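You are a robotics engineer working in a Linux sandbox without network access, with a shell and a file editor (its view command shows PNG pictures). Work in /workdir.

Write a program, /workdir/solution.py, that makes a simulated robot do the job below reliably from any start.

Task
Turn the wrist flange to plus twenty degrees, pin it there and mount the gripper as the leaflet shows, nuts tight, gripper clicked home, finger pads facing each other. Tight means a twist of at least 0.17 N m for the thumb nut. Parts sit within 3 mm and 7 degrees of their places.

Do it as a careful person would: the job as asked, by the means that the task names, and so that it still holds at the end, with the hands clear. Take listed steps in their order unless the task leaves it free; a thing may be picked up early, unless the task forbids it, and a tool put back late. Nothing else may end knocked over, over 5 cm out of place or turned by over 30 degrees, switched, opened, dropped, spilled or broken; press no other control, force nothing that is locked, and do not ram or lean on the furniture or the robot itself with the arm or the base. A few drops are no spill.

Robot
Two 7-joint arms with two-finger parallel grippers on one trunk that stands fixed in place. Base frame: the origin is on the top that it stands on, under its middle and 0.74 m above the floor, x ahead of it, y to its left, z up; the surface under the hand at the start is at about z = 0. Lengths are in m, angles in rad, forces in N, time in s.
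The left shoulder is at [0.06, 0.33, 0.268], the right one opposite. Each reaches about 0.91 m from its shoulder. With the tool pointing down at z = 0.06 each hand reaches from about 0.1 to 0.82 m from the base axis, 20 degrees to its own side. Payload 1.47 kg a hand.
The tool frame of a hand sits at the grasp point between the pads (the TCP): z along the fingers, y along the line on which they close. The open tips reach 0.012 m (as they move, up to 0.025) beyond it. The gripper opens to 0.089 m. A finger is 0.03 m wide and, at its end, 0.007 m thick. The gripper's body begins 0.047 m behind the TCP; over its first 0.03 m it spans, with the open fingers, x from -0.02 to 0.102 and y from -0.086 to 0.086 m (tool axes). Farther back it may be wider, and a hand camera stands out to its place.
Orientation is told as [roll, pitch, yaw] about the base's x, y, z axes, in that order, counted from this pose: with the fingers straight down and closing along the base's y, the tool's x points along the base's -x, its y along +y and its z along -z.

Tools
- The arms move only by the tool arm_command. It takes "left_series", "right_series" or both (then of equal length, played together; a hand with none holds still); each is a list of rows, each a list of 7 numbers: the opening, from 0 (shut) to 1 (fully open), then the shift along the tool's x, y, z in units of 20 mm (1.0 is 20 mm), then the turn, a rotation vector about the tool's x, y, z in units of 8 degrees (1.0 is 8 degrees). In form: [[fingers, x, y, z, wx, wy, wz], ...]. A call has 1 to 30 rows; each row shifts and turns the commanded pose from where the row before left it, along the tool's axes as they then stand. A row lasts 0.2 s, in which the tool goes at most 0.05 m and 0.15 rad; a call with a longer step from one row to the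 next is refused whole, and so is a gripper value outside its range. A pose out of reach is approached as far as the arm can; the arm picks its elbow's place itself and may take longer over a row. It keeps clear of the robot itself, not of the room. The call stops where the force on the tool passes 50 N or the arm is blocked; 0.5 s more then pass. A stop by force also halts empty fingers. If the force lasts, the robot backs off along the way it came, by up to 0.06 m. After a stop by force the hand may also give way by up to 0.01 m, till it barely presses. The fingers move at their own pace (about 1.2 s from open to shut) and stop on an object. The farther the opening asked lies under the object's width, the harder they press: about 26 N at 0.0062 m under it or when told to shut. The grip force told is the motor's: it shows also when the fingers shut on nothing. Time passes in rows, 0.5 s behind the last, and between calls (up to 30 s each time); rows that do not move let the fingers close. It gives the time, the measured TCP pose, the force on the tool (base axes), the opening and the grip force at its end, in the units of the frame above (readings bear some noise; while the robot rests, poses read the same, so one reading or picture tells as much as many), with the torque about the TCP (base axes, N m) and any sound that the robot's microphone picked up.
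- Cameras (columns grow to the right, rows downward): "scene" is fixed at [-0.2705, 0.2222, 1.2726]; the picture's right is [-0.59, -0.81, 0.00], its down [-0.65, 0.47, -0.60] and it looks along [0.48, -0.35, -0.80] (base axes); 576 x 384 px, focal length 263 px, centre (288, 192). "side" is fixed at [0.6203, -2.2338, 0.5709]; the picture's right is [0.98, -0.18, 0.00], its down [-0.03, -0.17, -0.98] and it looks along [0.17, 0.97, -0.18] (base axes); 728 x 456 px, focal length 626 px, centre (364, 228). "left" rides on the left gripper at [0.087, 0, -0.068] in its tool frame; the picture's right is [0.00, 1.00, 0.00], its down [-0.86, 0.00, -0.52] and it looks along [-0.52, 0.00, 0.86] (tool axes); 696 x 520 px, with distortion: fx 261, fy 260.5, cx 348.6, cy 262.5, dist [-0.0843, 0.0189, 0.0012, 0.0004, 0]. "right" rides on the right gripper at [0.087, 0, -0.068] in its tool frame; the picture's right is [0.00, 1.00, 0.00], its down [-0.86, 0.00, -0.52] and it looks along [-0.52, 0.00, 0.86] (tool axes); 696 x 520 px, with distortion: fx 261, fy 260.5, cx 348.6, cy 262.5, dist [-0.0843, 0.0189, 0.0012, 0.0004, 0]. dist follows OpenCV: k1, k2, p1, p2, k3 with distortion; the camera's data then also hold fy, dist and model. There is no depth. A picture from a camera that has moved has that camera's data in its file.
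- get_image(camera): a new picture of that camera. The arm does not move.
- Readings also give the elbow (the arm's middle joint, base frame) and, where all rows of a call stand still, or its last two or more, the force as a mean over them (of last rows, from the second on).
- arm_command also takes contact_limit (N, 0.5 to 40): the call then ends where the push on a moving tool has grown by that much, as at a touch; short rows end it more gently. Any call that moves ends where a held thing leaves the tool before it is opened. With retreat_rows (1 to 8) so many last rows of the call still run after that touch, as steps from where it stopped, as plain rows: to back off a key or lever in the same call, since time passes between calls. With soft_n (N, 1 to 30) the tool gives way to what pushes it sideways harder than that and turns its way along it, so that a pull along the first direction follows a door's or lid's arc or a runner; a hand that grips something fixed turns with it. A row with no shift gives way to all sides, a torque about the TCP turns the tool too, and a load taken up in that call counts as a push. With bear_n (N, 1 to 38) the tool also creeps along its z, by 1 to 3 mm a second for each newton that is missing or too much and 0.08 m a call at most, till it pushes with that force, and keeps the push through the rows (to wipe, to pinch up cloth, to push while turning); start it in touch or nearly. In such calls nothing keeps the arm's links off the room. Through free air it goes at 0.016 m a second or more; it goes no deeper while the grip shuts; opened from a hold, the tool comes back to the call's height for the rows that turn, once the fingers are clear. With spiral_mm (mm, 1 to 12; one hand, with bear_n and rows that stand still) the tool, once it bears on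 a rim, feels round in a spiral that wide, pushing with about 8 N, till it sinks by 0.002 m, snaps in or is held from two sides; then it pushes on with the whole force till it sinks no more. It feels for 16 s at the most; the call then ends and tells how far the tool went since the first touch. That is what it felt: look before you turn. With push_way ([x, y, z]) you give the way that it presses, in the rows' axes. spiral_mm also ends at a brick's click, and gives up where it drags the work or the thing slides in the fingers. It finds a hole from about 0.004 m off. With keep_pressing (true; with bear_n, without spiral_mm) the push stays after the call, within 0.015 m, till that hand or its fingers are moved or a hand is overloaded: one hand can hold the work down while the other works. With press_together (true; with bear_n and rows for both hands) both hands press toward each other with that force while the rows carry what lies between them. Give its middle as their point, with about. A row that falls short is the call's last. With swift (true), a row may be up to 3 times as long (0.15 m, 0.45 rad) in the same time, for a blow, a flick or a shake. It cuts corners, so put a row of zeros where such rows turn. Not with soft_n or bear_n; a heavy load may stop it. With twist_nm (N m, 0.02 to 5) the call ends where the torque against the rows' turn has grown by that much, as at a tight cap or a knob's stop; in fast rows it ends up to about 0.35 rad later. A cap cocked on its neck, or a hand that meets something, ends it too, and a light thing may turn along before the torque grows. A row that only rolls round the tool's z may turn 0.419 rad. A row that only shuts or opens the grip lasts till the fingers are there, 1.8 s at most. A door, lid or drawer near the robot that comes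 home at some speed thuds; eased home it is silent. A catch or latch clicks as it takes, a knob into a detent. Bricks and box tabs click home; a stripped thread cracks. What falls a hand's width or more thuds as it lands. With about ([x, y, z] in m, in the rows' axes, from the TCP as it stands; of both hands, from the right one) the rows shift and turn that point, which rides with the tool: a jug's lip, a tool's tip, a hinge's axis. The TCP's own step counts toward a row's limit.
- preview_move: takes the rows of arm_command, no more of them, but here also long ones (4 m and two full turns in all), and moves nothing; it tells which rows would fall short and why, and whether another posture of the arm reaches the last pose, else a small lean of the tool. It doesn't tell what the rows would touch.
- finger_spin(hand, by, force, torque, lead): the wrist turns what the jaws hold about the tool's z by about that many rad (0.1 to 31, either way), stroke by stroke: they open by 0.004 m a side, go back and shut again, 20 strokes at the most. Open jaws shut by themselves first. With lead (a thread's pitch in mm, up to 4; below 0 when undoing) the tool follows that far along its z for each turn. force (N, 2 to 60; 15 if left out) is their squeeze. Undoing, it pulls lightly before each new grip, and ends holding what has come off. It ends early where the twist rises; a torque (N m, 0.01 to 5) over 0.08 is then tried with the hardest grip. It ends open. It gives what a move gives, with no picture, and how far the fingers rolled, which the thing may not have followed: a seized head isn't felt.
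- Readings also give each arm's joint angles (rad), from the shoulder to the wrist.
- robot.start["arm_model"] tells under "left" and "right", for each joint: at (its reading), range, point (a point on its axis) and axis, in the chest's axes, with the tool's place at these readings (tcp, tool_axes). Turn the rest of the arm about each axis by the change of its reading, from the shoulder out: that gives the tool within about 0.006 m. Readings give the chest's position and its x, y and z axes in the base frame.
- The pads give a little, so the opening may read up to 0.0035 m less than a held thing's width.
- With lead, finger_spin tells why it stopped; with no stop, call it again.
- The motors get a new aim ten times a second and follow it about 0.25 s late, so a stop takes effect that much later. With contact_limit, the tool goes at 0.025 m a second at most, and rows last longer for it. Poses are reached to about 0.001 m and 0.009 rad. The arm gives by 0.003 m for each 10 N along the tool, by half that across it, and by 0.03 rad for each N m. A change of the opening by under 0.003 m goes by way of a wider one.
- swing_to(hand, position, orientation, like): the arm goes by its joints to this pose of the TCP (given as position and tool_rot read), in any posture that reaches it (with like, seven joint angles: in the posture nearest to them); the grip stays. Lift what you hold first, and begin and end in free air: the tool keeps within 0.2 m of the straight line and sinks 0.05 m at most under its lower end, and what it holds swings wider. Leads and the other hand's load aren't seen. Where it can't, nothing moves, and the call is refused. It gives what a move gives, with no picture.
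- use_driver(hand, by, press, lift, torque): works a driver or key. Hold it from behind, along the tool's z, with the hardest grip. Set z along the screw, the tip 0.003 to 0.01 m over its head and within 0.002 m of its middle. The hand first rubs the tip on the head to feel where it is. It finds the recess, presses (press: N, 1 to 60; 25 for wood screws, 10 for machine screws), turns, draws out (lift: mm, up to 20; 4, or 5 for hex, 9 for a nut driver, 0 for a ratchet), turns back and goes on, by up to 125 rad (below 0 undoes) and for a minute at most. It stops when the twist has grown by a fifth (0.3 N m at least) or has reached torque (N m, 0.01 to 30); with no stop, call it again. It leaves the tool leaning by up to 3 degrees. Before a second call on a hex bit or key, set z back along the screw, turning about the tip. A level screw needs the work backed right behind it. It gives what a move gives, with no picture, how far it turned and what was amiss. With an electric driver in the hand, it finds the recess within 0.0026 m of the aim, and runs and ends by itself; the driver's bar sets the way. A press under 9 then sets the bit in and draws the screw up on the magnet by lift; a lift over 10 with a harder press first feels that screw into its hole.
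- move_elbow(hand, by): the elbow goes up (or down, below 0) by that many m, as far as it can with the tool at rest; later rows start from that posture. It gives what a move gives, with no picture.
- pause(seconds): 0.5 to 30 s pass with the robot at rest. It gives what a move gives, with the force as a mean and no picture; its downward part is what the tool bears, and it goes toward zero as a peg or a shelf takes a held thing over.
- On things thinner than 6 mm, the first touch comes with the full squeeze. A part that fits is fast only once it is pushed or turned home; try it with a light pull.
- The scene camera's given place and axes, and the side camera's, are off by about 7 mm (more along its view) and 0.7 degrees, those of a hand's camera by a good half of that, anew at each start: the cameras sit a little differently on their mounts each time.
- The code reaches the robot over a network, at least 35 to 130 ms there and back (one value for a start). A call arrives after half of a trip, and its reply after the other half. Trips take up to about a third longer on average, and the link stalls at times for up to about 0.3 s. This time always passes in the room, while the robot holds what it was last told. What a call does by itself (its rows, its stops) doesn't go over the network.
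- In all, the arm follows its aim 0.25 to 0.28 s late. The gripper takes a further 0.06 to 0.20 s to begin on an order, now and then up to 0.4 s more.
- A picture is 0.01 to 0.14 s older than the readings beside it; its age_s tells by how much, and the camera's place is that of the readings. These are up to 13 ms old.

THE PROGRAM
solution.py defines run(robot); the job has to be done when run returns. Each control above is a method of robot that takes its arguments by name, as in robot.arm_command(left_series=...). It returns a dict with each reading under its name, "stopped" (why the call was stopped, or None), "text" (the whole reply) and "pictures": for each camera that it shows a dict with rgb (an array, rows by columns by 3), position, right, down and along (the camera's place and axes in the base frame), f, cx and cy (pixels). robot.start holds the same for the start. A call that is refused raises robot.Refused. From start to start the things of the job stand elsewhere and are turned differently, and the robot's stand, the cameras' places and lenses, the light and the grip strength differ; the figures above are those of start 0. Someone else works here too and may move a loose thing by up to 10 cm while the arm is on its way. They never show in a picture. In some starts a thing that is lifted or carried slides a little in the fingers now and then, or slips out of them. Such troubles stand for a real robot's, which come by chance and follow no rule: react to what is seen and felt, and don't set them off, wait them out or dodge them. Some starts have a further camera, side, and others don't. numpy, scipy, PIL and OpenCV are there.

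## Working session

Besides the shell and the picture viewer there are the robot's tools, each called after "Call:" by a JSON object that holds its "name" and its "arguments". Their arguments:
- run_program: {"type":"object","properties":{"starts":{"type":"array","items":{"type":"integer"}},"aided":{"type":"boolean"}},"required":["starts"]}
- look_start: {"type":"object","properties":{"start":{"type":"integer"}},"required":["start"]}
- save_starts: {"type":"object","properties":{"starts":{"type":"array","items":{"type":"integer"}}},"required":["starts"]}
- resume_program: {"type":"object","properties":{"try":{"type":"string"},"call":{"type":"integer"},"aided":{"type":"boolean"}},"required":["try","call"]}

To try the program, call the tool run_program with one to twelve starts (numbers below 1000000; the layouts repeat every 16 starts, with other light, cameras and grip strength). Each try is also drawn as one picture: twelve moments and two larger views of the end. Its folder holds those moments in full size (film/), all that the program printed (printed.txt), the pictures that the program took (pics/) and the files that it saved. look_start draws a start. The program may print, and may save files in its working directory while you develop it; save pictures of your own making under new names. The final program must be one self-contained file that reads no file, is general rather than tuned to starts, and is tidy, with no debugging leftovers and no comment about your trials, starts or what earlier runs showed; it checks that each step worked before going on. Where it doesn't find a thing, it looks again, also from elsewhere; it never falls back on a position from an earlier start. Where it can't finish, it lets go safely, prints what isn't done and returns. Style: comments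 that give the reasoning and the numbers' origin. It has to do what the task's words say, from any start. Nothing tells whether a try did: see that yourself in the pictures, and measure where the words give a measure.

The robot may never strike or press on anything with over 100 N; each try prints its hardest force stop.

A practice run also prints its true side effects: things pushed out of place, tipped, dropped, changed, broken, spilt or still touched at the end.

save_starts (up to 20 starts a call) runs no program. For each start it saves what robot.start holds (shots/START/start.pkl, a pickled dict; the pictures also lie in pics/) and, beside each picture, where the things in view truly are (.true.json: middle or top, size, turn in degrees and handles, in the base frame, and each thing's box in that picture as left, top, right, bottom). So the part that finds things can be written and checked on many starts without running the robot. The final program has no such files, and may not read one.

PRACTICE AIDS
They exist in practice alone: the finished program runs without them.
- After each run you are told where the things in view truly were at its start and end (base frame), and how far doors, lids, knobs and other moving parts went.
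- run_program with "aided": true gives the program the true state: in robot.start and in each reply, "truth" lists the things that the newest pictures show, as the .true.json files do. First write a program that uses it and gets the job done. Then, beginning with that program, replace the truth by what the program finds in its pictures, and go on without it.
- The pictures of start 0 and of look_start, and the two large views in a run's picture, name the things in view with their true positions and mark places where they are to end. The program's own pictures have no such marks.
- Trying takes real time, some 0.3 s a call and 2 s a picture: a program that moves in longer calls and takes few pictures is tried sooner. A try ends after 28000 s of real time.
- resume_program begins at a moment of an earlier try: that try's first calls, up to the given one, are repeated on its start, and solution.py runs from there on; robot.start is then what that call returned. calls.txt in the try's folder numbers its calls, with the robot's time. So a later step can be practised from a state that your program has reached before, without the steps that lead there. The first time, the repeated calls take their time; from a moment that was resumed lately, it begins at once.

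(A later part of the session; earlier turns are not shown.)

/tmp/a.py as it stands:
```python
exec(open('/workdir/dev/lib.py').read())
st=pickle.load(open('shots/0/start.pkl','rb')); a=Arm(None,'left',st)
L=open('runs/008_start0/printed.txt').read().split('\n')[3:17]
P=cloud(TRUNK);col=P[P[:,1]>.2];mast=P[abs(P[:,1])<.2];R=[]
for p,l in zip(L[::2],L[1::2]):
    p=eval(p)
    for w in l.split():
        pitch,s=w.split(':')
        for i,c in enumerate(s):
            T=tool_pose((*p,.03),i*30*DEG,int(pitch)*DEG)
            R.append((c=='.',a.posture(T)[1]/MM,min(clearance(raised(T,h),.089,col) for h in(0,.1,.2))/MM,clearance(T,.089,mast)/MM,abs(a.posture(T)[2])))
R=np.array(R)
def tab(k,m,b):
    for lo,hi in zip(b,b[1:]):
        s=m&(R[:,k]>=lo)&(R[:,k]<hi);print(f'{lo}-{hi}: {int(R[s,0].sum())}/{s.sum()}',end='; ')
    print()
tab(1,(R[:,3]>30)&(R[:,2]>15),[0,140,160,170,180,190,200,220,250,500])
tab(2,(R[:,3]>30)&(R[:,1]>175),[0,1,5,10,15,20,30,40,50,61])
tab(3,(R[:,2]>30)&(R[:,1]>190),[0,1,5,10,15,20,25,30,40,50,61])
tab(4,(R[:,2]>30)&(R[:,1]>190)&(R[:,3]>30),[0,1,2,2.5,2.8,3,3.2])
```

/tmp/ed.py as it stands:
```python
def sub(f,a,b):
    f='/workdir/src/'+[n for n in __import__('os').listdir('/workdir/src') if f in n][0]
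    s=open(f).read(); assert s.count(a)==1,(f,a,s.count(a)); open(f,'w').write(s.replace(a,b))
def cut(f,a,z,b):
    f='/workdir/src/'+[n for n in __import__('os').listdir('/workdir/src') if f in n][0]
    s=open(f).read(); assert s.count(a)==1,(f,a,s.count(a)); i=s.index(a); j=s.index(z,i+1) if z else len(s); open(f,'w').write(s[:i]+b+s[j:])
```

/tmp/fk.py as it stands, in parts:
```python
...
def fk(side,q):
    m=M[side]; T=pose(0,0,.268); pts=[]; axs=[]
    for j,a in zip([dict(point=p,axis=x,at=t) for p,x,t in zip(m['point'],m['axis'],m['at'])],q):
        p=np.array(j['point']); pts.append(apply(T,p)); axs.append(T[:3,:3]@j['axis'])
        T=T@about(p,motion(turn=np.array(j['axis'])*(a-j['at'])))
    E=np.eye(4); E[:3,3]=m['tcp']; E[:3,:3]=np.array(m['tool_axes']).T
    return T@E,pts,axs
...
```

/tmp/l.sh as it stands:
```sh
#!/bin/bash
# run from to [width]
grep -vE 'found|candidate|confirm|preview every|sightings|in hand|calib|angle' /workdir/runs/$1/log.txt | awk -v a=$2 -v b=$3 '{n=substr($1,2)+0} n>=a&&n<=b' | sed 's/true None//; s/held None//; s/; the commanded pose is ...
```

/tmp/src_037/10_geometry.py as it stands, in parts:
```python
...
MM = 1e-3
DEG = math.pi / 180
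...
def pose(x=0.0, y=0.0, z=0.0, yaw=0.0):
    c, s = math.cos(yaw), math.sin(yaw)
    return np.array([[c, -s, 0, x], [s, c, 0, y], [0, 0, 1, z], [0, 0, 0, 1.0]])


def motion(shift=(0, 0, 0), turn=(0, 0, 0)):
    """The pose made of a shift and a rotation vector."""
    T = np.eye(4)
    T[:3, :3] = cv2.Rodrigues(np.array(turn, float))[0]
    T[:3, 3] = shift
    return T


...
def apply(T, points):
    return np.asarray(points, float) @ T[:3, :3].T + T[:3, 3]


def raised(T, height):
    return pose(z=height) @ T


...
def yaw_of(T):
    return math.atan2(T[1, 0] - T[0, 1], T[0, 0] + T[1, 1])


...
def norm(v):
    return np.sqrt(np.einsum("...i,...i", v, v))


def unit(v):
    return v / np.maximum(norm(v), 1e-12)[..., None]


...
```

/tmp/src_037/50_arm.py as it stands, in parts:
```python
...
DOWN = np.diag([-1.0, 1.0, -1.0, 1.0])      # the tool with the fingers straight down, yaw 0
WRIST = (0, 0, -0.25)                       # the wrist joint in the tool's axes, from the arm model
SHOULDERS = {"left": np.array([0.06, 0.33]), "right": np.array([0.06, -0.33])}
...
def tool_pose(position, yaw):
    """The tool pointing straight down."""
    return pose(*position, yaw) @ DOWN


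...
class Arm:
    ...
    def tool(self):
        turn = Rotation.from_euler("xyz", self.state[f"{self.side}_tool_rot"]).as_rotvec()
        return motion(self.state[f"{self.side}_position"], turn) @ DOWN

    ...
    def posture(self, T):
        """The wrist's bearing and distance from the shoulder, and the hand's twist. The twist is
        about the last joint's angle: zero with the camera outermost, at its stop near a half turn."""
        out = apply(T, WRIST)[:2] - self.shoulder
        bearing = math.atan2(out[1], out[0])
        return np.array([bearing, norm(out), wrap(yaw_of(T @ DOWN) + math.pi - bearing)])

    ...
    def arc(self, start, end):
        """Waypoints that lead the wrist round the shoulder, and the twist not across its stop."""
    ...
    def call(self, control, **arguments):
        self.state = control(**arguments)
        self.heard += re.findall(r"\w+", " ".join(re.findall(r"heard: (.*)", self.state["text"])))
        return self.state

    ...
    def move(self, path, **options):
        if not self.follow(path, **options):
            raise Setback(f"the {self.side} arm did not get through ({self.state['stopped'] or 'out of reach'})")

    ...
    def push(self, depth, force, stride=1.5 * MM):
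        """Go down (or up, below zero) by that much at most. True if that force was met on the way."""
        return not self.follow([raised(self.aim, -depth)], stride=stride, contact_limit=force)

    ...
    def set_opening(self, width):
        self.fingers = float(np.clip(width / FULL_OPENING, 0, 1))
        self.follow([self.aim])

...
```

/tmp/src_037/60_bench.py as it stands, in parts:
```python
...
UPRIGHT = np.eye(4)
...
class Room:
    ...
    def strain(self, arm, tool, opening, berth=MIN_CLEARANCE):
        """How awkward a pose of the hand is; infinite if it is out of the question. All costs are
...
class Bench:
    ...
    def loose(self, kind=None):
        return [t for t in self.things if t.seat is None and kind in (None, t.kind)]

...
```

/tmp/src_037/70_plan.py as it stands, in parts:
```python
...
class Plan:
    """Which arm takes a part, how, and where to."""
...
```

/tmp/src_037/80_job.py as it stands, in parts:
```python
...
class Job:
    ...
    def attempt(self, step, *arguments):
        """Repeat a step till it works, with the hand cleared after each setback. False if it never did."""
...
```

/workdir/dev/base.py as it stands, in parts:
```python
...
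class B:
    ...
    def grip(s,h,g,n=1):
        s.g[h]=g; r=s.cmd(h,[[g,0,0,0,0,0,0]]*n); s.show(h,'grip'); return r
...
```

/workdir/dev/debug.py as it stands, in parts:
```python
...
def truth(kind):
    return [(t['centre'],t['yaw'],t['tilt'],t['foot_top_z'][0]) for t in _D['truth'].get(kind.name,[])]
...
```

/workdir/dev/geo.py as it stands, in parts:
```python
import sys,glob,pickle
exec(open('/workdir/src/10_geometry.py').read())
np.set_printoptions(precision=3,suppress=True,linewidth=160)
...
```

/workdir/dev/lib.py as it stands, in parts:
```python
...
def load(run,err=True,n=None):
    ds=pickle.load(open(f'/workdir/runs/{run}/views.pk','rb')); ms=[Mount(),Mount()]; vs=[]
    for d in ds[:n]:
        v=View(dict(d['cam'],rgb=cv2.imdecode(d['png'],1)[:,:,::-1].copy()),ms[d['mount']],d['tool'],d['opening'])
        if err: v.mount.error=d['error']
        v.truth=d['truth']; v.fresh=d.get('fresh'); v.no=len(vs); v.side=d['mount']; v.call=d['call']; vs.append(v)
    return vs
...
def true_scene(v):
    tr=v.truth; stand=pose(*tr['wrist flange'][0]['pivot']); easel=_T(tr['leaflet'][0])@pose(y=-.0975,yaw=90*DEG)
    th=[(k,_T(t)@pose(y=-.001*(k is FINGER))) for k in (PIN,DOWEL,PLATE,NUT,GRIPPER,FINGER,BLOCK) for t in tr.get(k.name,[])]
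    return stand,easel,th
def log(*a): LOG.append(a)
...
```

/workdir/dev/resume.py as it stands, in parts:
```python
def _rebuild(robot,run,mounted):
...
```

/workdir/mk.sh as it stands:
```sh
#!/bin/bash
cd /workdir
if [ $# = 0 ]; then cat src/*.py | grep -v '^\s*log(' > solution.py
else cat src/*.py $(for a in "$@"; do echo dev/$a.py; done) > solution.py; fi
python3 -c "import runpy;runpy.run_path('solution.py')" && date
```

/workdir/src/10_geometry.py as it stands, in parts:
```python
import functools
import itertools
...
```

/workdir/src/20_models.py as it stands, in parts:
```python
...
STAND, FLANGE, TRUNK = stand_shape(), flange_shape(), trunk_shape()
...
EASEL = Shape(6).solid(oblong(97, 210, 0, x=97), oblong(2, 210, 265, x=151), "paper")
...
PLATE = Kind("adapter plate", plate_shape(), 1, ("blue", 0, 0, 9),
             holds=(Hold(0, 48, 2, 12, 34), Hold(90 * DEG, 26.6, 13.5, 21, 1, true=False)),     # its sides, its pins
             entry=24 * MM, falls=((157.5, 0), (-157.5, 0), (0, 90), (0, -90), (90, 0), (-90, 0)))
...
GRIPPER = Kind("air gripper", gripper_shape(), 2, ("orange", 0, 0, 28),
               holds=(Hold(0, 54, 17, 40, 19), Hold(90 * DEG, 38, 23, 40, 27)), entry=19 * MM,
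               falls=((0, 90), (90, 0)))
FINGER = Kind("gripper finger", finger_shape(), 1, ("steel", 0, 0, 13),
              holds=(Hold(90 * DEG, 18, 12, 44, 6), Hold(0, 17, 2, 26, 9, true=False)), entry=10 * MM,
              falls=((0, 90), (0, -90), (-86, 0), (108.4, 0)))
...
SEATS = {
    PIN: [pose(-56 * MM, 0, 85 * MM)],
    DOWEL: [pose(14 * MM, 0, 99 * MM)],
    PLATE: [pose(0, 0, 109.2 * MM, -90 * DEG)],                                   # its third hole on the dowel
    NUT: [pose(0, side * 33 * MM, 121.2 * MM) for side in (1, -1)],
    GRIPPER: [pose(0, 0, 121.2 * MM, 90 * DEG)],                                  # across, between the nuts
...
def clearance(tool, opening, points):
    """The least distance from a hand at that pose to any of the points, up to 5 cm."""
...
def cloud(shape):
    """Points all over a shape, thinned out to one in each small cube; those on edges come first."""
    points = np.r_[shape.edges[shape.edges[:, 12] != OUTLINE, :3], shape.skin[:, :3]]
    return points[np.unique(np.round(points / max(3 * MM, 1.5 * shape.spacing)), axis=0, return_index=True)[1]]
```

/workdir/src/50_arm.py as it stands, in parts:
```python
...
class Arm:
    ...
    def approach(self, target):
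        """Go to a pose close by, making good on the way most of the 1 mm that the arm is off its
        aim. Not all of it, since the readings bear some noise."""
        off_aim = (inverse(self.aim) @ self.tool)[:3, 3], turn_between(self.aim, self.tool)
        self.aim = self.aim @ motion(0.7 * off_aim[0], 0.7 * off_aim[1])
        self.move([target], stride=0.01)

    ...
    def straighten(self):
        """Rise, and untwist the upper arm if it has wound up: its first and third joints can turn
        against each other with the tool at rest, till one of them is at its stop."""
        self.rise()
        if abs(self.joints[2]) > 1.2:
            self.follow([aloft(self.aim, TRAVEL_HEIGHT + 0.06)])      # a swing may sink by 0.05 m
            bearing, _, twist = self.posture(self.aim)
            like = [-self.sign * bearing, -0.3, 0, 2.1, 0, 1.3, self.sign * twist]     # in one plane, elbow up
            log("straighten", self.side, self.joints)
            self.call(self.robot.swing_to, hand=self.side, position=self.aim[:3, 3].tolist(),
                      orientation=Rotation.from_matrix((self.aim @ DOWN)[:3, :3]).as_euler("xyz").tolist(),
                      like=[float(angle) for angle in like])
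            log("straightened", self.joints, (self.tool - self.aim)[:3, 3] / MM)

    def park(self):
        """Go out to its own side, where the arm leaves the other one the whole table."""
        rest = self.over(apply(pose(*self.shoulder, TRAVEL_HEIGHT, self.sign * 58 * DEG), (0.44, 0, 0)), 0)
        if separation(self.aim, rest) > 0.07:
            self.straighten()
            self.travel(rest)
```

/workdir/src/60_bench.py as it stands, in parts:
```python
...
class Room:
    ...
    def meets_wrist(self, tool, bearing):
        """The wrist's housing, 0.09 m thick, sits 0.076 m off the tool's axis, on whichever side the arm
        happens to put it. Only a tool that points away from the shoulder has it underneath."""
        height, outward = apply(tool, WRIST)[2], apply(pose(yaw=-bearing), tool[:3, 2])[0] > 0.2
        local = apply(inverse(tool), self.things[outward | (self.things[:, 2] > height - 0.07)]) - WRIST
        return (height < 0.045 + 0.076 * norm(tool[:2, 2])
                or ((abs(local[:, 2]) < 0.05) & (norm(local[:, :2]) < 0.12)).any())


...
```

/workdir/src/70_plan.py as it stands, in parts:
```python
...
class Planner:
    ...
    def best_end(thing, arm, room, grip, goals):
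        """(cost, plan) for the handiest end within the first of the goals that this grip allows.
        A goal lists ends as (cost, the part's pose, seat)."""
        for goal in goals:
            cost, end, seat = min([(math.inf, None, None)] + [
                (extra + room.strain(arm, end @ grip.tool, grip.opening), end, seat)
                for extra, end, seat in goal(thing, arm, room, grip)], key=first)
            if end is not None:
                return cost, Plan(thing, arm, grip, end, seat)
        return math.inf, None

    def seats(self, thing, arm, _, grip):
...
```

```bash
cd /workdir; cat /tmp/fk.py; grep -l "leant" runs/*/log.txt; /tmp/l.sh 037_start1615 140 260 200 | grep -v "gap" | head -50
```

```text
exec(open('/workdir/dev/lib.py').read())
st=pickle.load(open('/workdir/shots/0/start.pkl','rb')); M=st['arm_model']
def fk(side,q):
    m=M[side]; T=pose(0,0,.268); pts=[]; axs=[]
    for j,a in zip([dict(point=p,axis=x,at=t) for p,x,t in zip(m['point'],m['axis'],m['at'])],q):
        p=np.array(j['point']); pts.append(apply(T,p)); axs.append(T[:3,:3]@j['axis'])
        T=T@about(p,motion(turn=np.array(j['axis'])*(a-j['at'])))
    E=np.eye(4); E[:3,3]=m['tcp']; E[:3,:3]=np.array(m['tool_axes']).T
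    return T@E,pts,axs
if __name__=='__main__':
  out=[]
  for f in sorted(glob.glob('/workdir/runs/0[1-9]*/log.txt')):
    side=None
    for l in open(f):
        if '] plan ' in l: side='left' if ' left ' in l else 'right'
        m=re.findall(r'\[([-0-9. ]+)\]\s*$',l)
        if side and m and ('gripped' in l or 'in hand' in l):
            q=np.array(m[0].split(),float)
            if len(q)!=7: continue
            T,pts,axs=fk(side,q); w=apply(T,WRIST); lean=math.acos(-T[2,2]*.999)/DEG
            if lean<36: continue
            p=pts[5]+axs[5]*((w-pts[5])@axs[5]); o=unit(w[:2]-SHOULDERS[side])
            out.append((round(float(unit(T[:2,2])@o),2),round(lean),'dist %.2f'%norm(w[:2]-SHOULDERS[side]),'hz %.0f'%((p-w)[2]/MM),'axz %.1f'%axs[5][2],float(q[4]),float(q[5]),f[14:25]))
  for o in sorted(out): print(*o)
runs/020_start0/log.txt
runs/022_start44/log.txt
runs/037_start1615/log.txt
[140 297s v38] DROP dowel [378.89 290.4 82.88]
[142 299s v38] SETBACK induced [ 0.79 -0.01 -0.88 2.5 0.42 1. -1.9 ]
[143 302s v38] LOST [([0.379, 0.293, 0.004], 143.0, 90, -0.002)]
[172 369s v49] examine dowel [0.36, 0.65] [371.03 284.85 4. ] [-1. 0. 0.] true [ 1.3 -0.4 -0. ] y0 t90
[172 369s v49] plan dowel 4 left 8.99 twist -2.16 -0.54 lean 0.08 90.0 open 20.0 2.46 True
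[183 390s v51] gripped 22.1 7.8 8.0 [-0.7 0.5 -0.6] [0.46 0.14 0.43] [ 0.68 0.01 -0.61 2.75 0.01 0.39 -2.27]
[189 408s v51] > the left tool went since the first touch: [0.0036, -0.0016, -0.0106] | stopped in row 3 (left hand): it sank and bears again, or is held from two sides
[195 421s v53] inspect dowel [-1.02 -2.05 -4.92] 0.0 0.68 true [-5.6 3.3 3.2] y0 t89
[205 439s v56] examine dowel [0, 0, 0, 0, 0.44, 0.7, 0.41] [277.23 123.76 114. ] [-1. 0. 0.] true [ 0.5 -0.2 -1. ] y0 t89
[205 439s v56] SETBACK the dowel does not show where it was put [ 0.32 -0.48 0.44 2.62 0.19 1. 1.77]
[207 452s v56] plan dowel 3 right 15.11 twist -1.61 1.05 lean 0.08 90.0 open 20.0 2.46 True
[216 468s v58] gripped 22.0 7.3 8.0 [-0.4 0.2 0.3] [-0.06 0.39 0.03] [ 0.34 0.29 0.76 2.05 -0.25 0.89 1.79]
[222 488s v58] > the right tool went since the first touch: [-0.0052, -0.0035, -0.0082] | the right forearm leant on something, up to 55 N | hardest press of base, trunk or arm so far: 54 N | stopped 
[223 490s v58] > the right forearm leant on something, up to 16 N | hardest press of base, trunk or arm so far: 54 N
[224 490s v58] > hardest press of base, trunk or arm so far: 54 N
[225 491s v58] > hardest press of base, trunk or arm so far: 54 N
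[226 493s v58] > hardest press of base, trunk or arm so far: 54 N
[227 498s v58] > the right tool went since the first touch: [-0.0051, -0.0014, -0.0091] | the right forearm leant on something, up to 59 N | hardest press of base, trunk or arm so far: 59 N | stopped 
[228 500s v58] > the right forearm leant on something, up to 7 N | hardest press of base, trunk or arm so far: 59 N
[229 501s v58] > hardest press of base, trunk or arm so far: 59 N
[230 502s v58] > hardest press of base, trunk or arm so far: 59 N
[231 503s v58] > the right forearm leant on something, up to 53 N | hardest press of base, trunk or arm so far: 59 N
[232 504s v58] > the right tool went since the first touch: [-0.0007, 0.0001, 0.0003] | the right forearm leant on something, up to 55 N | hardest press of base, trunk or arm so far: 59 N | stopped in
[233 506s v58] > the right forearm leant on something, up to 12 N | hardest press of base, trunk or arm so far: 59 N
[233 506s v58] SETBACK the dowel did not go in [-0.77 1.87 1.18 2.29 -2.61 -0.09 0.54]
[234 508s v58] > pause hardest press of base, trunk or arm so far: 59 N
[235 510s v58] > hardest press of base, trunk or arm so far: 59 N
[236 511s v58] > hardest press of base, trunk or arm so far: 59 N
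[236 511s v58] straighten right [-0.76 1.5 1.65 2.4 -2.2 0. 0.72]
[238 514s v58] > pause hardest press of base, trunk or arm so far: 59 N
[239 515s v58] > hardest press of base, trunk or arm so far: 59 N
[239 515s v58] straighten right [-0.76 1.5 1.65 2.4 -2.2 0. 0.72]
[241 517s v58] > pause hardest press of base, trunk or arm so far: 59 N
[242 518s v58] > hardest press of base, trunk or arm so far: 59 N
[242 518s v58] straighten right [-0.76 1.5 1.65 2.4 -2.2 0. 0.72]
[244 521s v58] > pause hardest press of base, trunk or arm so far: 59 N
[245 521s v58] > hardest press of base, trunk or arm so far: 59 N
[245 521s v58] straighten right [-0.76 1.5 1.65 2.4 -2.2 0. 0.72]
[247 524s v58] > pause hardest press of base, trunk or arm so far: 59 N
[248 525s v58] > hardest press of base, trunk or arm so far: 59 N
[248 525s v58] straighten right [-0.76 1.5 1.65 2.4 -2.2 0. 0.72]
[250 527s v58] > pause hardest press of base, trunk or arm so far: 59 N
[251 528s v58] > hardest press of base, trunk or arm so far: 59 N
[251 528s v58] straighten right [-0.76 1.5 1.65 2.4 -2.2 0. 0.72]
[253 531s v58] > pause hardest press of base, trunk or arm so far: 59 N
[254 532s v58] > hardest press of base, trunk or arm so far: 59 N
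[254 532s v58] straighten right [-0.76 1.5 1.65 2.4 -2.2 0. 0.72]
[256 534s v58] > pause hardest press of base, trunk or arm so far: 59 N
[257 535s v58] > hardest press of base, trunk or arm so far: 59 N
[257 535s v58] straighten right [-0.76 1.5 1.65 2.4 -2.2 0. 0.72]
```

```bash
cd /workdir; cat > /tmp/fk2.py <<'E'
__name__='x'
exec(open('/tmp/fk.py').read())
out=[]
for f in sorted(glob.glob('/workdir/runs/0[1-9]*/log.txt')):
    side=None
    for l in open(f):
        if '] plan ' in l: side='left' if ' left ' in l else 'right'
        m=re.findall(r'\[([-0-9. ]+)\]\s*$',l)
        if side and m and ('gripped' in l or 'in hand' in l):
            q=np.array(m[0].split(),float)
            if len(q)!=7: continue
            T,pts,axs=fk(side,q); w=apply(T,WRIST); lean=math.acos(-T[2,2]*.999)/DEG
            o=unit(w[:2]-SHOULDERS[side]); ow=float(T[:2,2]@o)
            if (lean<55 and ow<.4) and pts[3][2]>.35: continue
            out.append((round(ow,2),round(lean),'dist %.2f'%norm(w[:2]-SHOULDERS[side]),'wz %.2f'%w[2],'elbow z %.2f'%pts[3][2],q.round(1).tolist(),f[14:27]))
for o in sorted(out): print(*o)
print(M['left']['range'])
E
python3 /tmp/fk2.py | awk 'NR%1==0' | tail -42; grep -B12 -m1 "leant" runs/020_start0/log.txt | grep -E "plan|leant" | cut -c1-200;  grep -B22 -m1 "leant" runs/022_start44/log.txt | grep -E "plan|leant"| cut -c1-200
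```

```text
-0.86 90 dist 0.52 wz 0.17 elbow z 0.46 [1.1, 0.7, 0.2, 1.8, -0.7, 2.2, -0.3] 037_start1615
-0.8 64 dist 0.57 wz 0.35 elbow z 0.50 [0.6, 0.5, 0.2, 1.6, 0.4, 2.1, 0.5] 037_start1603
-0.75 75 dist 0.44 wz 0.24 elbow z 0.53 [1.0, 0.4, 0.7, 2.2, -0.8, 2.0, -0.3] 020_start2/lo
-0.74 75 dist 0.44 wz 0.24 elbow z 0.52 [0.9, 0.4, 0.7, 2.2, -0.8, 2.0, -0.2] 037_start1615
-0.53 90 dist 0.25 wz 0.18 elbow z 0.56 [-0.4, -0.0, 2.6, 2.8, -1.0, 1.7, -0.2] 037_start1607
-0.51 89 dist 0.35 wz 0.17 elbow z 0.53 [-0.3, 0.3, 0.2, 2.5, 1.0, 1.7, 0.3] 037_start1606
-0.5 90 dist 0.49 wz 0.18 elbow z 0.47 [1.3, 0.6, 0.6, 2.0, -1.3, 2.1, -0.4] 037_start1613
-0.36 90 dist 0.30 wz 0.17 elbow z 0.55 [-0.1, 0.2, 0.1, 2.7, 1.2, 1.7, -2.9] 037_start1605
-0.35 90 dist 0.29 wz 0.17 elbow z 0.18 [1.2, -1.8, -2.0, 2.8, -0.6, 0.9, -1.5] 037_start1602
-0.23 90 dist 0.35 wz 0.17 elbow z 0.53 [0.4, 0.3, -0.2, 2.5, 1.4, 1.7, 0.3] 037_start1609
-0.22 90 dist 0.21 wz 0.17 elbow z 0.56 [0.2, -0.0, -0.3, 3.0, 1.4, 1.6, 0.2] 037_start1611
-0.19 89 dist 0.30 wz 0.17 elbow z 0.55 [0.1, 0.2, 0.2, 2.7, 1.4, 1.6, 0.3] 037_start1603
-0.18 60 dist 0.30 wz 0.15 elbow z 0.39 [1.6, -1.1, -2.0, 2.8, -0.0, 0.3, -2.0] 037_start1603
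-0.17 82 dist 0.22 wz 0.23 elbow z 0.54 [1.4, -0.5, 0.8, 3.0, -1.2, 1.2, 2.6] 020_start5/lo
-0.01 90 dist 0.28 wz 0.17 elbow z 0.36 [1.8, -1.2, -1.7, 2.8, 0.8, 0.5, 0.6] 037_start1600
0.0 3 dist 0.18 wz 0.29 elbow z 0.25 [2.0, -1.6, -1.5, 3.1, -1.5, 1.6, -1.0] 017_start39/l
0.0 3 dist 0.28 wz 0.50 elbow z 0.34 [2.5, -1.4, -0.8, 2.5, -0.9, 1.9, -1.5] 023_start55/l
0.0 3 dist 0.29 wz 0.27 elbow z 0.28 [-1.8, -1.5, 1.6, 2.8, 1.6, 1.5, 0.9] 037_start1606
0.01 3 dist 0.28 wz 0.50 elbow z 0.29 [2.6, -1.6, -0.8, 2.4, -1.0, 2.1, -1.4] 017_start39/l
0.07 90 dist 0.35 wz 0.17 elbow z 0.53 [1.2, 0.3, -0.6, 2.5, 1.7, 1.7, -2.8] 037_start1607
0.08 60 dist 0.24 wz 0.30 elbow z 0.54 [1.2, -0.6, 0.5, 2.9, -1.3, 0.8, -0.9] 032_start60/l
0.12 75 dist 0.25 wz 0.25 elbow z 0.56 [-0.0, -0.3, 0.3, 2.9, 1.7, 1.3, 0.6] 023_start57/l
0.17 15 dist 0.23 wz 0.49 elbow z 0.32 [2.6, -1.5, -0.7, 2.6, -1.0, 2.0, -1.4] 037_start1607
0.19 60 dist 0.20 wz 0.30 elbow z 0.52 [1.5, -0.7, 0.2, 3.1, -1.4, 0.7, -1.0] 037_start1603
0.47 30 dist 0.24 wz 0.39 elbow z 0.54 [1.0, -0.6, 0.1, 2.9, 0.5, 0.3, -0.6] 023_start52/l
0.48 30 dist 0.19 wz 0.26 elbow z 0.48 [1.9, -0.7, -1.6, 2.9, -2.2, 0.4, 1.2] 017_start36/l
0.49 30 dist 0.18 wz 0.26 elbow z 0.47 [1.9, -0.8, -1.6, 3.0, -2.2, 0.5, 1.2] 023_start52/l
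0.49 68 dist 0.23 wz 0.29 elbow z 0.38 [2.0, -1.2, -1.3, 3.0, 0.6, -0.4, -1.7] 037_start1609
0.5 30 dist 0.29 wz 0.41 elbow z 0.56 [0.9, -0.4, 0.1, 2.8, 0.0, 0.3, 0.0] 021_start42/l
0.5 31 dist 0.18 wz 0.26 elbow z 0.50 [1.9, -0.6, -1.6, 2.9, -2.2, 0.4, 1.4] 018_start4/lo
0.5 90 dist 0.30 wz 0.17 elbow z 0.18 [-0.8, 1.8, 1.3, 2.3, -3.1, -0.1, 1.1] 037_start1615
0.61 37 dist 0.24 wz 0.39 elbow z 0.51 [0.4, -0.7, 0.9, 2.8, 1.3, 0.4, -1.0] 020_start1/lo
0.72 75 dist 0.24 wz 0.26 elbow z 0.52 [0.0, 0.4, 0.6, 2.8, -0.8, -1.2, -0.2] 037_start1606
[[-3.05433, 3.05433], [-2.02458, 2.05949], [-3.05433, 3.05433], [-0.05236, 3.15905], [-3.05433, 3.05433], [-1.65806, 3.10669], [-3.05433, 3.05433]]
[129 263s v39] plan index pin 2 left 6.73 twist -0.07 2.1 lean 15.0 75.0 open 28.4 1.65 True
[150 305s v42]    > arm_command the left wrist leant on something, up to 66 N | hardest press of base, trunk or arm so far: 66 N | stopped in row 10 (left hand): the arm was blocked (hand on something
[0 0s v17] plan adapter plate 60 left 9.28 twist 0.17 0.47 lean 22.5 22.5 open 38.6 2.73 False
[14 238s v19] plan adapter plate 1 right 11.21 twist 0.3 1.38 lean 45.0 45.0 open 60.0 0.95 True
[15 238s v19] plan adapter plate 60 left 9.37 twist -0.58 1.73 lean 22.5 22.5 open 60.0 2.55 False
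[26 263s v21]    > arm_command the left upper arm leant on something, up to 13 N
```

```bash
cd /workdir; for f in runs/0{17,18,19,20,21,23,35,37}_*/log.txt; do awk -v f=$f '/  gap /{g=$0} /it sank/{ if (match($0,/touch: \[[^]]*\]/)) {s=substr($0,RSTART+7,RLENGTH-7)}; match(g,/gap [a-z ]*\[[^]]*\]/); pend=substr(f,6,14) " " substr(g,RSTART,RLENGTH) " " s; next} pend!=""&&(/inspect/||/SETBACK/){print pend, "=>", substr($0,index($0,"]")+2,60); pend=""}' $f; done | sed 's/  */ /g' | head -50
```

```text
017_start35/lo gap index pin [-0.91 -1.17 7. ] [-0.0004, 0.0011, -0.0069] => inspect index pin [ 0.23 0.5 -0.37] -0.0 0.79 true None
017_start36/lo gap index pin [-0.21 -0.44 6.6 ] [-0.0012, 0.0004, 0.0] => inspect index pin [-0.7 0.61 -0.21] -0.0 0.78 true None
017_start36/lo gap air gripper [0.37 0.43 7.9 ] [-0.0015, 0.0002, -0.0078] => inspect air gripper [-0.89 0.07 0.85] 0.23 0.77 true None
017_start36/lo gap gripper finger [ 0.53 0.12 10.1 ] [-0.0021, -0.0009, -0.0099] => inspect gripper finger [-0.29 -0.16 1.27] -0.09 0.8 true No
017_start36/lo gap gripper finger [0.23 0.25 2.7 ] [0.0012, -0.0018, 0.0003] => inspect gripper finger [-0.24 0.84 1.42] -0.44 0.81 true N
017_start38/lo gap index pin [-0.03 -0.67 6.7 ] [0.0003, 0.0013, 0.0] => inspect index pin [-0.8 0.18 0.6 ] 0.0 0.75 true None
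017_start38/lo gap dowel [ 1.17 -1.25 9.7 ] [-0.0026, 0.0026, -0.0104] => inspect dowel [0.07 0.43 0.49] 0.0 0.77 true None
017_start38/lo gap adapter plate [ 0.27 0.63 25.3 ] [-0.0006, 0.0, -0.0221] => inspect adapter plate [0.17 0.03 0.08] -0.47 0.86 true None
017_start39/lo gap gripper finger [0.55 0.88 8.6 ] [0.0002, -0.0001, -0.0078] => inspect gripper finger [-0.05 0.16 1.14] -2.28 0.79 true N
017_start41/lo gap index pin [0.18 0.11 1.5 ] [-0.0009, -0.0003, 0.0001] => inspect index pin [0.17 0.17 0.48] -0.0 0.77 true None
017_start41/lo gap dowel [ 0.29 -0.06 7.7 ] [-0.0005, 0.0011, -0.0083] => inspect dowel [ 0.29 0.37 -1.05] -0.0 0.77 true None
017_start41/lo gap adapter plate [-1.34 3.42 25.9 ] [0.0018, -0.0026, -0.0241] => inspect adapter plate [ 0.38 -0.06 0.69] -0.17 0.87 true No
017_start41/lo gap thumb nut [ 0.17 -0.56 10.1 ] [-0.0013, 0.0013, -0.0007] => inspect thumb nut [-0.06 -0.11 0.16] 0.0 0.76 true None
017_start41/lo gap gripper finger [-0.06 -0.2 9.1 ] [-0.0008, -0.0008, -0.0088] => inspect gripper finger [-0.04 -0.53 1.32] 0.03 0.81 true No
017_start43/lo gap dowel [0.26 0.64 9. ] [-0.001, -0.0013, -0.0092] => inspect dowel [-0.29 -0.26 1.35] -0.0 0.91 true None
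017_start43/lo gap thumb nut [-0.11 0.4 9.6 ] [0.001, 0.0002, -0.0006] => inspect thumb nut [ 0.2 -0.28 0.04] 0.0 0.82 true None
017_start43/lo gap gripper finger [1.88 0.79 9.7 ] [-0.0026, -0.0016, -0.0099] => inspect gripper finger [ 0.4 -0.2 0.85] 1.15 0.74 true No
017_start43/lo gap gripper finger [1.48 2.03 9.5 ] [-0.0009, -0.0022, -0.0095] => inspect gripper finger [0.28 0.38 1.09] -0.3 0.75 true None
017_start47/lo gap index pin [-0.15 1.33 24.43] [0.0011, -0.0029, -0.0087] => inspect index pin [0.52 0.36 0.66] 0.0 0.79 true None
017_start47/lo gap gripper finger [0.05 0.07 2.5 ] [-0.0005, -0.0011, 0.0003] => inspect gripper finger [0.73 0.46 0.17] 3.05 0.77 true None
017_start48/lo gap gripper finger [ 0.67 1.62 10.2 ] [-0.0018, -0.002, -0.0099] => inspect gripper finger [0.22 0.21 1.52] 1.1 0.78 true None
020_start0/log gap index pin [ 0.41 -0.62 22.3 ] [-0.0004, -0.0003, -0.0222] => inspect index pin [ 0.62 -0.13 0.16] 0.0 0.72 true [ 0.3 -0
020_start0/log gap dowel [ 0.68 -0.77 9.4 ] [-0.0005, -0.0004, -0.0108] => inspect dowel [-0.49 -0.37 0.82] 0.0 0.79 true [-0.5 -0.5 
020_start0/log gap thumb nut [ 0.18 -0.37 10. ] [-0.0005, 0.0005, -0.0073] => inspect thumb nut [-0.25 0.07 0.23] -0.0 0.8 true [-0.2 -0
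020_start0/log gap air gripper [ 0.67 -0.36 12.9 ] [0.0002, -0.0012, -0.0074] => inspect air gripper [ 0.57 -0.41 0.66] -0.09 0.79 true [ 1.
020_start0/log gap gripper finger [ 0.12 -0.15 8.3 ] [-0.0007, -0.0012, 0.0001] => inspect gripper finger [ 0.84 -0.24 0.51] 2.94 0.78 true [ 
020_start1/log gap index pin [ 0.4 -3.15 7.4 ] [-0.0001, 0.001, -0.0069] => inspect index pin [ 0.54 -0.65 0.29] 0.0 0.78 true [-0.8 -0
020_start1/log gap dowel [ 0.28 -0.44 8.2 ] [-0.0007, 0.0, -0.0084] => inspect dowel [ 0.17 -0.09 0.8 ] 0.0 0.82 true [-0.8 -0.2 
020_start1/log gap thumb nut [ 0.86 0.48 10.4 ] [-0.0024, 0.0, -0.0052] => inspect thumb nut [ 0.26 -0.14 0.11] -0.0 0.79 true [-1. -
020_start1/log gap thumb nut [ 0.64 0.39 16.33] [-0.0016, -0.0022, -0.0065] => inspect thumb nut [-0.07 -0.02 0.66] -0.0 0.79 true [ 0.2 -
020_start1/log gap air gripper [0.03 0.37 7. ] [-0.0009, 0.0006, -0.0074] => inspect air gripper [0.33 0.27 0.52] -0.01 0.73 true [-0.7 -
020_start1/log gap gripper finger [-0.13 -0.24 8.5 ] [-0.0002, -0.0005, 0.0001] => inspect gripper finger [ 0.48 -0.14 1.22] 0.93 0.78 true [ 
020_start2/log gap index pin [ 2.15 2.73 23.75] [-0.0018, -0.0016, -0.0167] => inspect index pin [-0.34 0.4 6.77] 0.0 0.78 true [-0. 0
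020_start3/log gap dowel [-0.16 0.57 8.6 ] [0.0001, -0.001, -0.0083] => inspect dowel [0.05 0.13 0.66] 0.0 0.86 true [-0.4 -0.2 0.1
020_start3/log gap adapter plate [ 0.3 -0.19 22.2 ] [-0.0004, 0.0, -0.0225] => inspect adapter plate [ 0.1 -0.24 0.25] -0.37 0.89 true [-
020_start3/log gap air gripper [-0.22 -0.16 5.9 ] [-0.0004, 0.0009, -0.0073] => inspect air gripper [-0.01 -0.16 0.45] -0.23 0.77 true [-0.
020_start5/log gap adapter plate [ 0.1 0.67 22.5 ] [0.0, -0.0002, -0.0219] => inspect adapter plate [ 0.51 -0.46 0.49] 0.11 0.88 true [-0
020_start5/log gap thumb nut [ 0.47 0.62 11.01] [-0.0005, 0.001, -0.0046] => inspect thumb nut [ 0.24 -0.32 0.34] -0.0 0.81 true [-0.2 
020_start5/log gap gripper finger [0.54 0.32 9.2 ] [-0.0002, -0.001, -0.0088] => inspect gripper finger [ 0.69 -0.76 1.37] 0.06 0.81 true [ 
020_start8/log gap index pin [-0.11 0.93 22.3 ] [-0.0004, -0.001, -0.0219] => inspect index pin [-0.05 0.05 -0.05] 0.0 0.8 true [-0.1 0.
021_start32/lo gap adapter plate [-0.01 -0.3 22.5 ] [-0.0005, 0.0007, -0.0226] => inspect adapter plate [-0.73 -0.27 0.25] -0.39 0.88 true No
021_start32/lo gap thumb nut [0.16 0.19 9.7 ] [-0.0003, 0.0006, -0.001] => inspect thumb nut [-0.66 -0.24 0.07] -0.0 0.82 true None
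021_start32/lo gap thumb nut [0.35 0.22 9.8 ] [-0.0015, -0.0011, -0.0048] => inspect thumb nut [-0.04 -0.1 0.36] -0.0 0.8 true None
021_start32/lo gap air gripper [-0.07 -0.35 7.1 ] [-0.0006, -0.0007, -0.0073] => inspect air gripper [-0.43 -0.62 0.85] -0.84 0.81 true None
021_start32/lo gap gripper finger [-0.86 0.41 8.4 ] [-0.0001, -0.0011, 0.0003] => inspect gripper finger [-0.61 -0.41 1.11] 0.63 0.8 true Non
021_start32/lo gap gripper finger [-0.48 -0.12 8.6 ] [-0.001, 0.0001, -0.0085] => inspect gripper finger [-0.4 -0.43 -0.05] -1.8 0.79 true No
021_start33/lo gap dowel [ 0.53 -0.5 8.5 ] [-0.0009, 0.0003, -0.0088] => inspect dowel [-0.04 0.03 0.77] -0.0 0.8 true None
021_start33/lo gap gripper finger [-0.33 0.04 2.4 ] [-0.0003, -0.0006, 0.0] => inspect gripper finger [-0.07 0.1 0.79] 0.72 0.77 true No
021_start40/lo gap index pin [ 0.36 0.14 22.1 ] [-0.0006, 0.0002, -0.0218] => inspect index pin [-0.15 0.01 0.06] -0.0 0.79 true None
021_start40/lo gap dowel [0.11 0.1 8.4 ] [0.0003, -0.0003, -0.0086] => inspect dowel [-0.34 0.12 0.14] 0.0 0.79 true None
```

```bash
cd /workdir; /tmp/l.sh 037_start1603 400 450 330 | head -30; sed -n 420,436p runs/037_start1603/calls.txt | tr '\n' ';'
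```

```text
[401 1250s v88] gripped 22.9 18.2 18.0 [-0.2 0.3 0. ] [ 0.87 -0.11 0.4 ] [ 0.8 0.07 -0.26 2.67 0.04 0.41 1.48]
[417 1286s v91] examine gripper finger [0.34, 0.45, 0.46, 0.63, 0.86] [ 353.98 -137.03 13.43] [ 0. 0.95 -0.32] true [-0.2 0.4 0.3] y-1 t108
[417 1286s v91] SETBACK the gripper finger had to be set down for another grip [ 1.48 -0.17 -0.96 2.67 -0.26 0.58 -1.71]
[418 1291s v91] plan gripper finger 2 right 6.64 twist 1.78 -0.51 lean 60.0 48.4 open 30.0 0.85 True
[427 1303s v93] gripped 22.8 18.2 18.0 [-0.5 -0.4 0.5] [0.47 0.21 0.11] [ 1.61 -1.06 -2.01 2.78 -0.01 0.33 -1.98]
[432 1315s v93] > stopped in row 2 (right hand): the force on the tool passed its limit at 70 N (the readings are from after the stop)
[432 1315s v93] SETBACK the right arm did not get through (stopped in row 2 (right hand): the force on the tool passed its limit at 70 N (the readings are from after the stop)) [ 1.15 0.32 -0.36 1.71 0.44 1.91 0.39]
[450 1354s v96] examine gripper finger [0.34, 0.45, 0.46, 0.64, 0.83] [ 354.06 -135.97 13.43] [ 0. 0.95 -0.32] true [-0.2 0.3 0.3] y-0 t108
420 1295.8 s arm_command;421 1295.9 s get_image;422 1298.0 s arm_command;423 1298.1 s get_image;424 1299.2 s arm_command;425 1300.8 s arm_command;426 1301.6 s arm_command;427 1302.9 s arm_command;428 1304.4 s arm_command;429 1311.3 s arm_command;430 1313.1 s arm_command;431 1314.2 s arm_command;432 1315.2 s arm_command;433 1317.8 s pause;434 1319.0 s arm_command;435 1325.0 s arm_command;436 1326.0 s arm_command;
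```

```bash
cd /workdir; grep -E "^\[(4[2-9][0-9]|50[0-9]) " runs/037_start1603/log.txt | grep -v "preview every" | cut -c1-220 | head -40; grep -E "inspect" runs/037_start1603/log.txt | cut -c1-150; sed -n 40,80p dev/lib.py
```

```text
[421 1296s v92] confirm gripper finger [0.66 0.51] -1.37 0.85 1 true [-0.3 -0.2  0.3] y1 t108
[423 1298s v93] confirm gripper finger [-0.54 -0.2 ] 1.49 0.9 1 true [-0.4  0.   0.3] y-1 t108
[423 1298s v93] confirm gripper finger [0.25 0.03] -0.48 0.88 1 true [-0.5  0.   0.3] y-0 t108
[427 1303s v93] gripped 22.8 18.2 18.0 [-0.5 -0.4  0.5] [0.47 0.21 0.11] [ 1.61 -1.06 -2.01  2.78 -0.01  0.33 -1.98]
[427 1303s v93] in hand  [0.1 0.1 0.3] y-0 t108
[430 1313s v93] in hand  [-0.1 -0.2  0. ] y0 t1 [ 1.16  0.33 -0.37  1.7   0.45  1.93  0.4 ]
[432 1315s v93]    > arm_command stopped in row 2 (right hand): the force on the tool passed its limit at 70 N (the readings are from after the stop); the commanded pose is now the measured one
[432 1315s v93] SETBACK the right arm did not get through (stopped in row 2 (right hand): the force on the tool passed its limit at 70 N (the readings are from after the stop); the commanded pose is now the measured one)
[450 1354s v96] examine gripper finger [0.34, 0.45, 0.46, 0.64, 0.83] [ 354.06 -135.97   13.43] [ 0.    0.95 -0.32] true [-0.2  0.3  0.3] y-0 t108
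[451 1359s v96] plan gripper finger 2 right 6.86 twist 1.63 -0.47 lean 45.0 63.4 open 30.0 0.72 True (0, 0)
[454 1364s v97] confirm gripper finger [0.58 0.14] -1.05 0.86 1 true [-0.4  0.2  0.3] y1 t108
[456 1366s v98] confirm gripper finger [-0.09 -0.46] 0.57 0.89 1 true [-0.5  0.6  0.3] y0 t108
[456 1366s v98] confirm gripper finger [0.07 0.15] -0.31 0.87 1 true [-0.4  0.5  0.3] y0 t108
[460 1371s v98] gripped 22.7 17.8 18.0 [ 0.2 -0.1 -0.3] [ 0.02 -0.61 -0.18] [ 0.87  0.15 -0.74  2.72  1.44  0.89 -2.71]
[460 1371s v98] in hand  [-0.4  0.3  0.2] y1 t108
[463 1381s v98] in hand  [-0.5 -0.4 -1.1] y0 t1 [0.63 0.51 0.2  1.56 0.42 2.07 0.52]
[465 1383s v98]   gap gripper finger [-0.27 -0.29 10.02] [-2.6  2.8  5.8] ['snap'] true [-0.2 -0.2  8.6] y-0 t1 held [ 0.1  0.1 -1.6] y-0 t1
[466 1385s v98]   gap gripper finger [0.13 0.01 1.42] [-1.4  0.9  9.6] ['snap'] true [-0.2 -0.2 -0.4] y-0 t1 held [-0.3 -0.3 -2. ] y0 t1
[466 1385s v98]   gap gripper finger [0.13 0.01 1.42] [-1.4  0.9  9.6] ['snap'] true [-0.2 -0.2 -0.4] y-0 t1 held [-0.3 -0.3 -2. ] y0 t1
[466 1385s v98]   gap gripper finger [0.13 0.01 1.42] [-1.4  0.9  9.6] ['snap'] true [-0.2 -0.2 -0.4] y-0 t1 held [-0.3 -0.3 -2. ] y0 t1
[467 1386s v98]   gap gripper finger [0.13 0.01 1.12] [-0.4 -0.2 12.6] ['snap'] true [-0.2 -0.2 -0.4] y-0 t1 held [-0.3 -0.3 -1.8] y0 t1
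[475 1400s v100] angle 19.57 [-0.23 -0.02] true [19.4]
[475 1400s v100] inspect gripper finger [-0.34 -0.66  0.24] -1.76 0.84 true [-0.2 -0.2 -0.4] y-2 t0
[478 1409s v100] DONE True ['snap'] 0
[478 1409s v100] real 2141.92 cpu 119.22
[125 278s v36] inspect index pin [-0.33  0.24 -0.27] -0.0 0.81 true [-0.8  1.   0.6] y0 t0
[196 436s v53] inspect dowel [-0.43  0.07 -0.01] -0.0 0.76 true [0.1 1.1 0.1] y0 t0
[219 480s v57] inspect adapter plate [-0.38 -0.28  0.53] 0.15 0.89 true [0.2 0.  0.3] y1 t0
[255 731s v61] inspect thumb nut [-0.48 -0.34  0.34] 0.0 0.8 true [-0.7  0.2 -0.7] y0 t0
[300 1045s v65] inspect thumb nut [-0.08 -0.23  0.24] 0.0 0.8 true [-0.   0.2 -0.7] y0 t0
[324 1087s v69] inspect air gripper [-0.52 -0.76  0.84] 0.05 0.79 true [-0.2 -0.7  0. ] y-0 t0
[390 1218s v86] inspect gripper finger [-0.58 -0.75 -0.65] 1.23 0.86 true [-0.2 -0.2 -0.4] y-0 t0
[475 1400s v100] inspect gripper finger [-0.34 -0.66  0.24] -1.76 0.84 true [-0.2 -0.2 -0.4] y-2 t0
        if err: v.mount.error=d['error']
        v.truth=d['truth']; v.fresh=d.get('fresh'); v.no=len(vs); v.side=d['mount']; v.call=d['call']; vs.append(v)
    return vs
SURVEYS=['009_start0','009_start2']+[f'010_start{i}' for i in (1,3,4,6,7,8,9,10,11,12,13)]
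def _T(t): return pose(*t['centre'][:2],t['foot_top_z'][0],t['yaw']*DEG)
def true_scene(v):
    tr=v.truth; stand=pose(*tr['wrist flange'][0]['pivot']); easel=_T(tr['leaflet'][0])@pose(y=-.0975,yaw=90*DEG)
    th=[(k,_T(t)@pose(y=-.001*(k is FINGER))) for k in (PIN,DOWEL,PLATE,NUT,GRIPPER,FINGER,BLOCK) for t in tr.get(k.name,[])]
    return stand,easel,th
def log(*a): LOG.append(a)
LOG=[]
def off(*a): return None
```

```bash
cd /workdir; cat > /tmp/x.py <<'E'
__name__='x'
exec(open('/tmp/fk.py').read())
ds=pickle.load(open('/workdir/runs/037_start1603/views.pk','rb'))
class V: truth=ds[86]['truth']
stand,easel,th=true_scene(V)
print(stand[:2,3],easel[:2,3],yaw_of(easel)/DEG)
for t in V.truth['gripper finger']: print(t['centre'],t['yaw'])
for q in ([1.16,.33,-.37,1.7,.45,1.93,.4],[1.15,.32,-.36,1.71,.44,1.91,.39]):
  T,pts,axs=fk('right',q); print(T,np.array(pts))
fl=stand@pose(yaw=20*DEG)
for dz in (0,-.016,-.024,-.04):
  U=raised(T,dz)
  print(dz,[round(clearance(U,.018,apply(P,cloud(s)))/MM) for s,P in [(TRUNK,UPRIGHT),(EASEL,easel),(GRIPPER.shape,fl@SEATS[GRIPPER][0]),(FINGER.shape,fl@SEATS[FINGER][0]),(FINGER.shape,fl@SEATS[FINGER][1])]])
E
python3 /tmp/x.py; ls runs/037_start1603 runs/037_start1603/film; grep -i "hardest" runs/037_start1603/printed.txt
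```

```text
[0.23 0.01] [0.435 0.159] -9.0
[0.245, 0.015, 0.195] 110.0
[0.364, -0.148, 0.007] -146.0
[[ 0.621  0.337 -0.707  0.236]
 [ 0.216 -0.941 -0.259  0.013]
 [-0.753  0.008 -0.658  0.239]
 [ 0.     0.     0.     1.   ]] [[ 0.06  -0.33   0.268]
 [ 0.06  -0.33   0.268]
 [ 0.098 -0.243  0.545]
 [ 0.134 -0.208  0.529]
 [ 0.377  0.034  0.455]
 [ 0.377  0.034  0.455]
 [ 0.342  0.052  0.338]]
[[ 0.631  0.341 -0.697  0.239]
 [ 0.229 -0.94  -0.252  0.012]
 [-0.741 -0.001 -0.671  0.238]
 [ 0.     0.     0.     1.   ]] [[ 0.06  -0.33   0.268]
 [ 0.06  -0.33   0.268]
 [ 0.098 -0.246  0.546]
 [ 0.134 -0.211  0.531]
 [ 0.377  0.031  0.455]
 [ 0.377  0.031  0.455]
 [ 0.344  0.05   0.338]]
0 [50, 50, 32, 0, 1]
-0.016 [50, 50, 19, 0, 0]
-0.024 [50, 50, 13, 0, 0]
-0.04 [50, 50, 4, 0, 0]
runs/037_start1603:
calls.txt
film
film.png
log.txt
pics
printed.txt
solution.py
views.pk

runs/037_start1603/film:
00_0s.png
01_44s.png
02_97s.png
03_126s.png
04_181s.png
05_266s.png
06_391s.png
07_570s.png
08_872s.png
09_1033s.png
10_1236s.png
11_1409s.png
```

```bash
cd /workdir; python3 - <<'E'
exec(open('/tmp/ed.py').read())
cut('plan',"""        for goal in goals:
            cost, end, seat = min(""","        return math.inf, None","""        for goal in goals:
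            ends = [(extra + room.strain(arm, end @ grip.tool, grip.opening), end, seat)
                    for extra, end, seat in goal(thing, arm, room, grip)]
            for cost, end, seat in sorted(ends, key=first):
                # What passes between the open pads, such as a stud, may still be in the way of the shut ones.
                if cost < math.inf and clearance(raised(end @ grip.tool, 3 * MM), grip.width, room.things) > 2 * MM:
                    return cost, Plan(thing, arm, grip, end, seat)
""")
cut('arm',"""            bearing, _, twist = self.posture(self.aim)
            like =""","    def park","""            bearing, _, twist = self.posture(self.aim)
            position, yaw = [*apply(self.aim, WRIST)[:2].tolist(), float(self.aim[2, 3])], yaw_of(self.aim @ DOWN)
            like = [-self.sign * bearing, -0.3, 0, 2.1, 0, 1.3, self.sign * twist]     # in one plane, elbow up
            log("straighten", self.side, self.joints)
            with contextlib.suppress(self.robot.Refused):       # it can also work on as it is
                self.call(self.robot.swing_to, hand=self.side, position=position, orientation=[0.0, 0.0, yaw],
                          like=[float(angle) for angle in like])
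                self.aim = self.tool if self.state["stopped"] else tool_pose(position, yaw)
            log("straightened", self.joints, (self.tool - self.aim)[:3, 3] / MM)

""")
sub('head',"import functools","import contextlib\nimport functools") if 'import functools' in open('src/00_head.py').read() else sub('geometry',"import functools","import contextlib\nimport functools")
cut('bench','''        happens to put it. Only''','''        height, outward''','''        happens to put it. Only a tool that points away from the shoulder has it underneath, and the
        forearm with it, which then comes nearly level and needs another 0.06 m."""
''')
sub('bench',"return (height < 0.045 + 0.076 * norm(tool[:2, 2])","return (height < 0.045 + 0.076 * norm(tool[:2, 2]) + 0.06 * outward")
sub('arm',"        self.move([target], stride=0.01)","        self.move([target], stride=0.01, contact_limit=20)")
E
grep -n "contextlib" src/*; export OMP_NUM_THREADS=1; (python3 /tmp/t.py 0 1 2 3 4 5 6 7 > /tmp/o1 &  python3 /tmp/t.py 8 9 10 11 12 13 14 15 > /tmp/o2; wait); cat /tmp/o1 /tmp/o2
```

```text
src/10_geometry.py:1:import contextlib
src/50_arm.py:201:            with contextlib.suppress(self.robot.Refused):       # it can also work on as it is
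0 0  plate n7 l c6.2 g0.7 lean 30,30 tw 0.7,-0.2 room 20,3 op60 seat 0s
0 1 mb nut n33 r c4.5 g1.4 lean 0,0 tw 0.0,0.8 room 6,10 op37 seat 20s
0 34s
1 0  plate n6 r c5.7 g0.3 lean 0,0 tw 1.9,-2.4 room 50,3 op60 seat 0s
1 1 mb nut n7 l c10.8 g1.5 lean 15,15 tw -2.0,0.0 room 2,10 op37 seat 14s
1 1 finger n60 r c7.7 g1.6 lean 15,15 tw -2.0,-0.1 room 21,50 op29 TABLE1.0 h0.0 7s
1 30s
2 13s
3 0  plate n6 r c6.6 g0.5 lean 15,15 tw 0.3,0.7 room 21,3 op60 seat 0s
3 0 mb nut n60 l c5.2 g1.5 lean 30,30 tw 0.6,-0.6 room 15,10 op37 seat 2s
3 12s
4 0 finger n3 l c7.2 g0.3 lean 30,30 tw -0.8,1.1 room 5,9 op30 seat 0s
4 5s
5 0 mb nut n2 l c8.4 g1.5 lean 15,15 tw -1.2,0.1 room 5,10 op37 seat 1s
5 10s
6 12s
7 12s
8 1 mb nut n2 l c10.0 g1.2 lean 0,0 tw -2.1,-0.0 room 2,10 op37 seat 21s
8 35s
9 16s
10 0 mb nut n25 l c6.9 g1.5 lean 30,30 tw -1.5,0.0 room 7,10 op37 seat 1s
10 8s
11 11s
12 1  plate n60 l c9.4 g2.7 lean 30,30 tw -0.5,1.6 room 21,50 op60 TABLE1.0 h0.0 4s
12 1 finger n60 r c7.2 g0.4 lean 30,30 tw -0.4,-2.2 room 23,50 op30 TABLE1.0 h0.0 3s
12 21s
13 11s
14 12s
15 0  plate n7 l c6.5 g0.5 lean 15,15 tw 1.9,-0.4 room 4,3 op60 seat 0s
15 12s
```

```bash
cd /workdir; cat > dev/probe.py <<'E'
def _run(robot):
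    j=_rebuild(robot,'037_start1605',2); b=j.bench; b.things.remove(b.loose(PLATE)[0])
    b.arms.sort(key=lambda a:a.side!='left'); a=b.arms[0]; a.fingers=0
    if _MODE==1:
        a.move([raised(a.aim,.1)]); T=a.aim@motion(turn=(0,-105*DEG,0)); U=a.aim@motion(turn=(0,105*DEG,0)); T=min(T,U,key=lambda T:T[2,2])
        a.move(a.arc(a.aim,T)); a.push(.2,3,.005)
    else: a.push(.03,3)
    a.set_opening(63.83*MM); a.move([raised(a.aim,.1)],stride=.01)
    print(j.attempt(j.mount,PLATE))
TRIES=6
_MODE=0
E
./mk.sh debug resume probe
```

```text
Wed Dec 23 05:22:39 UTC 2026
```

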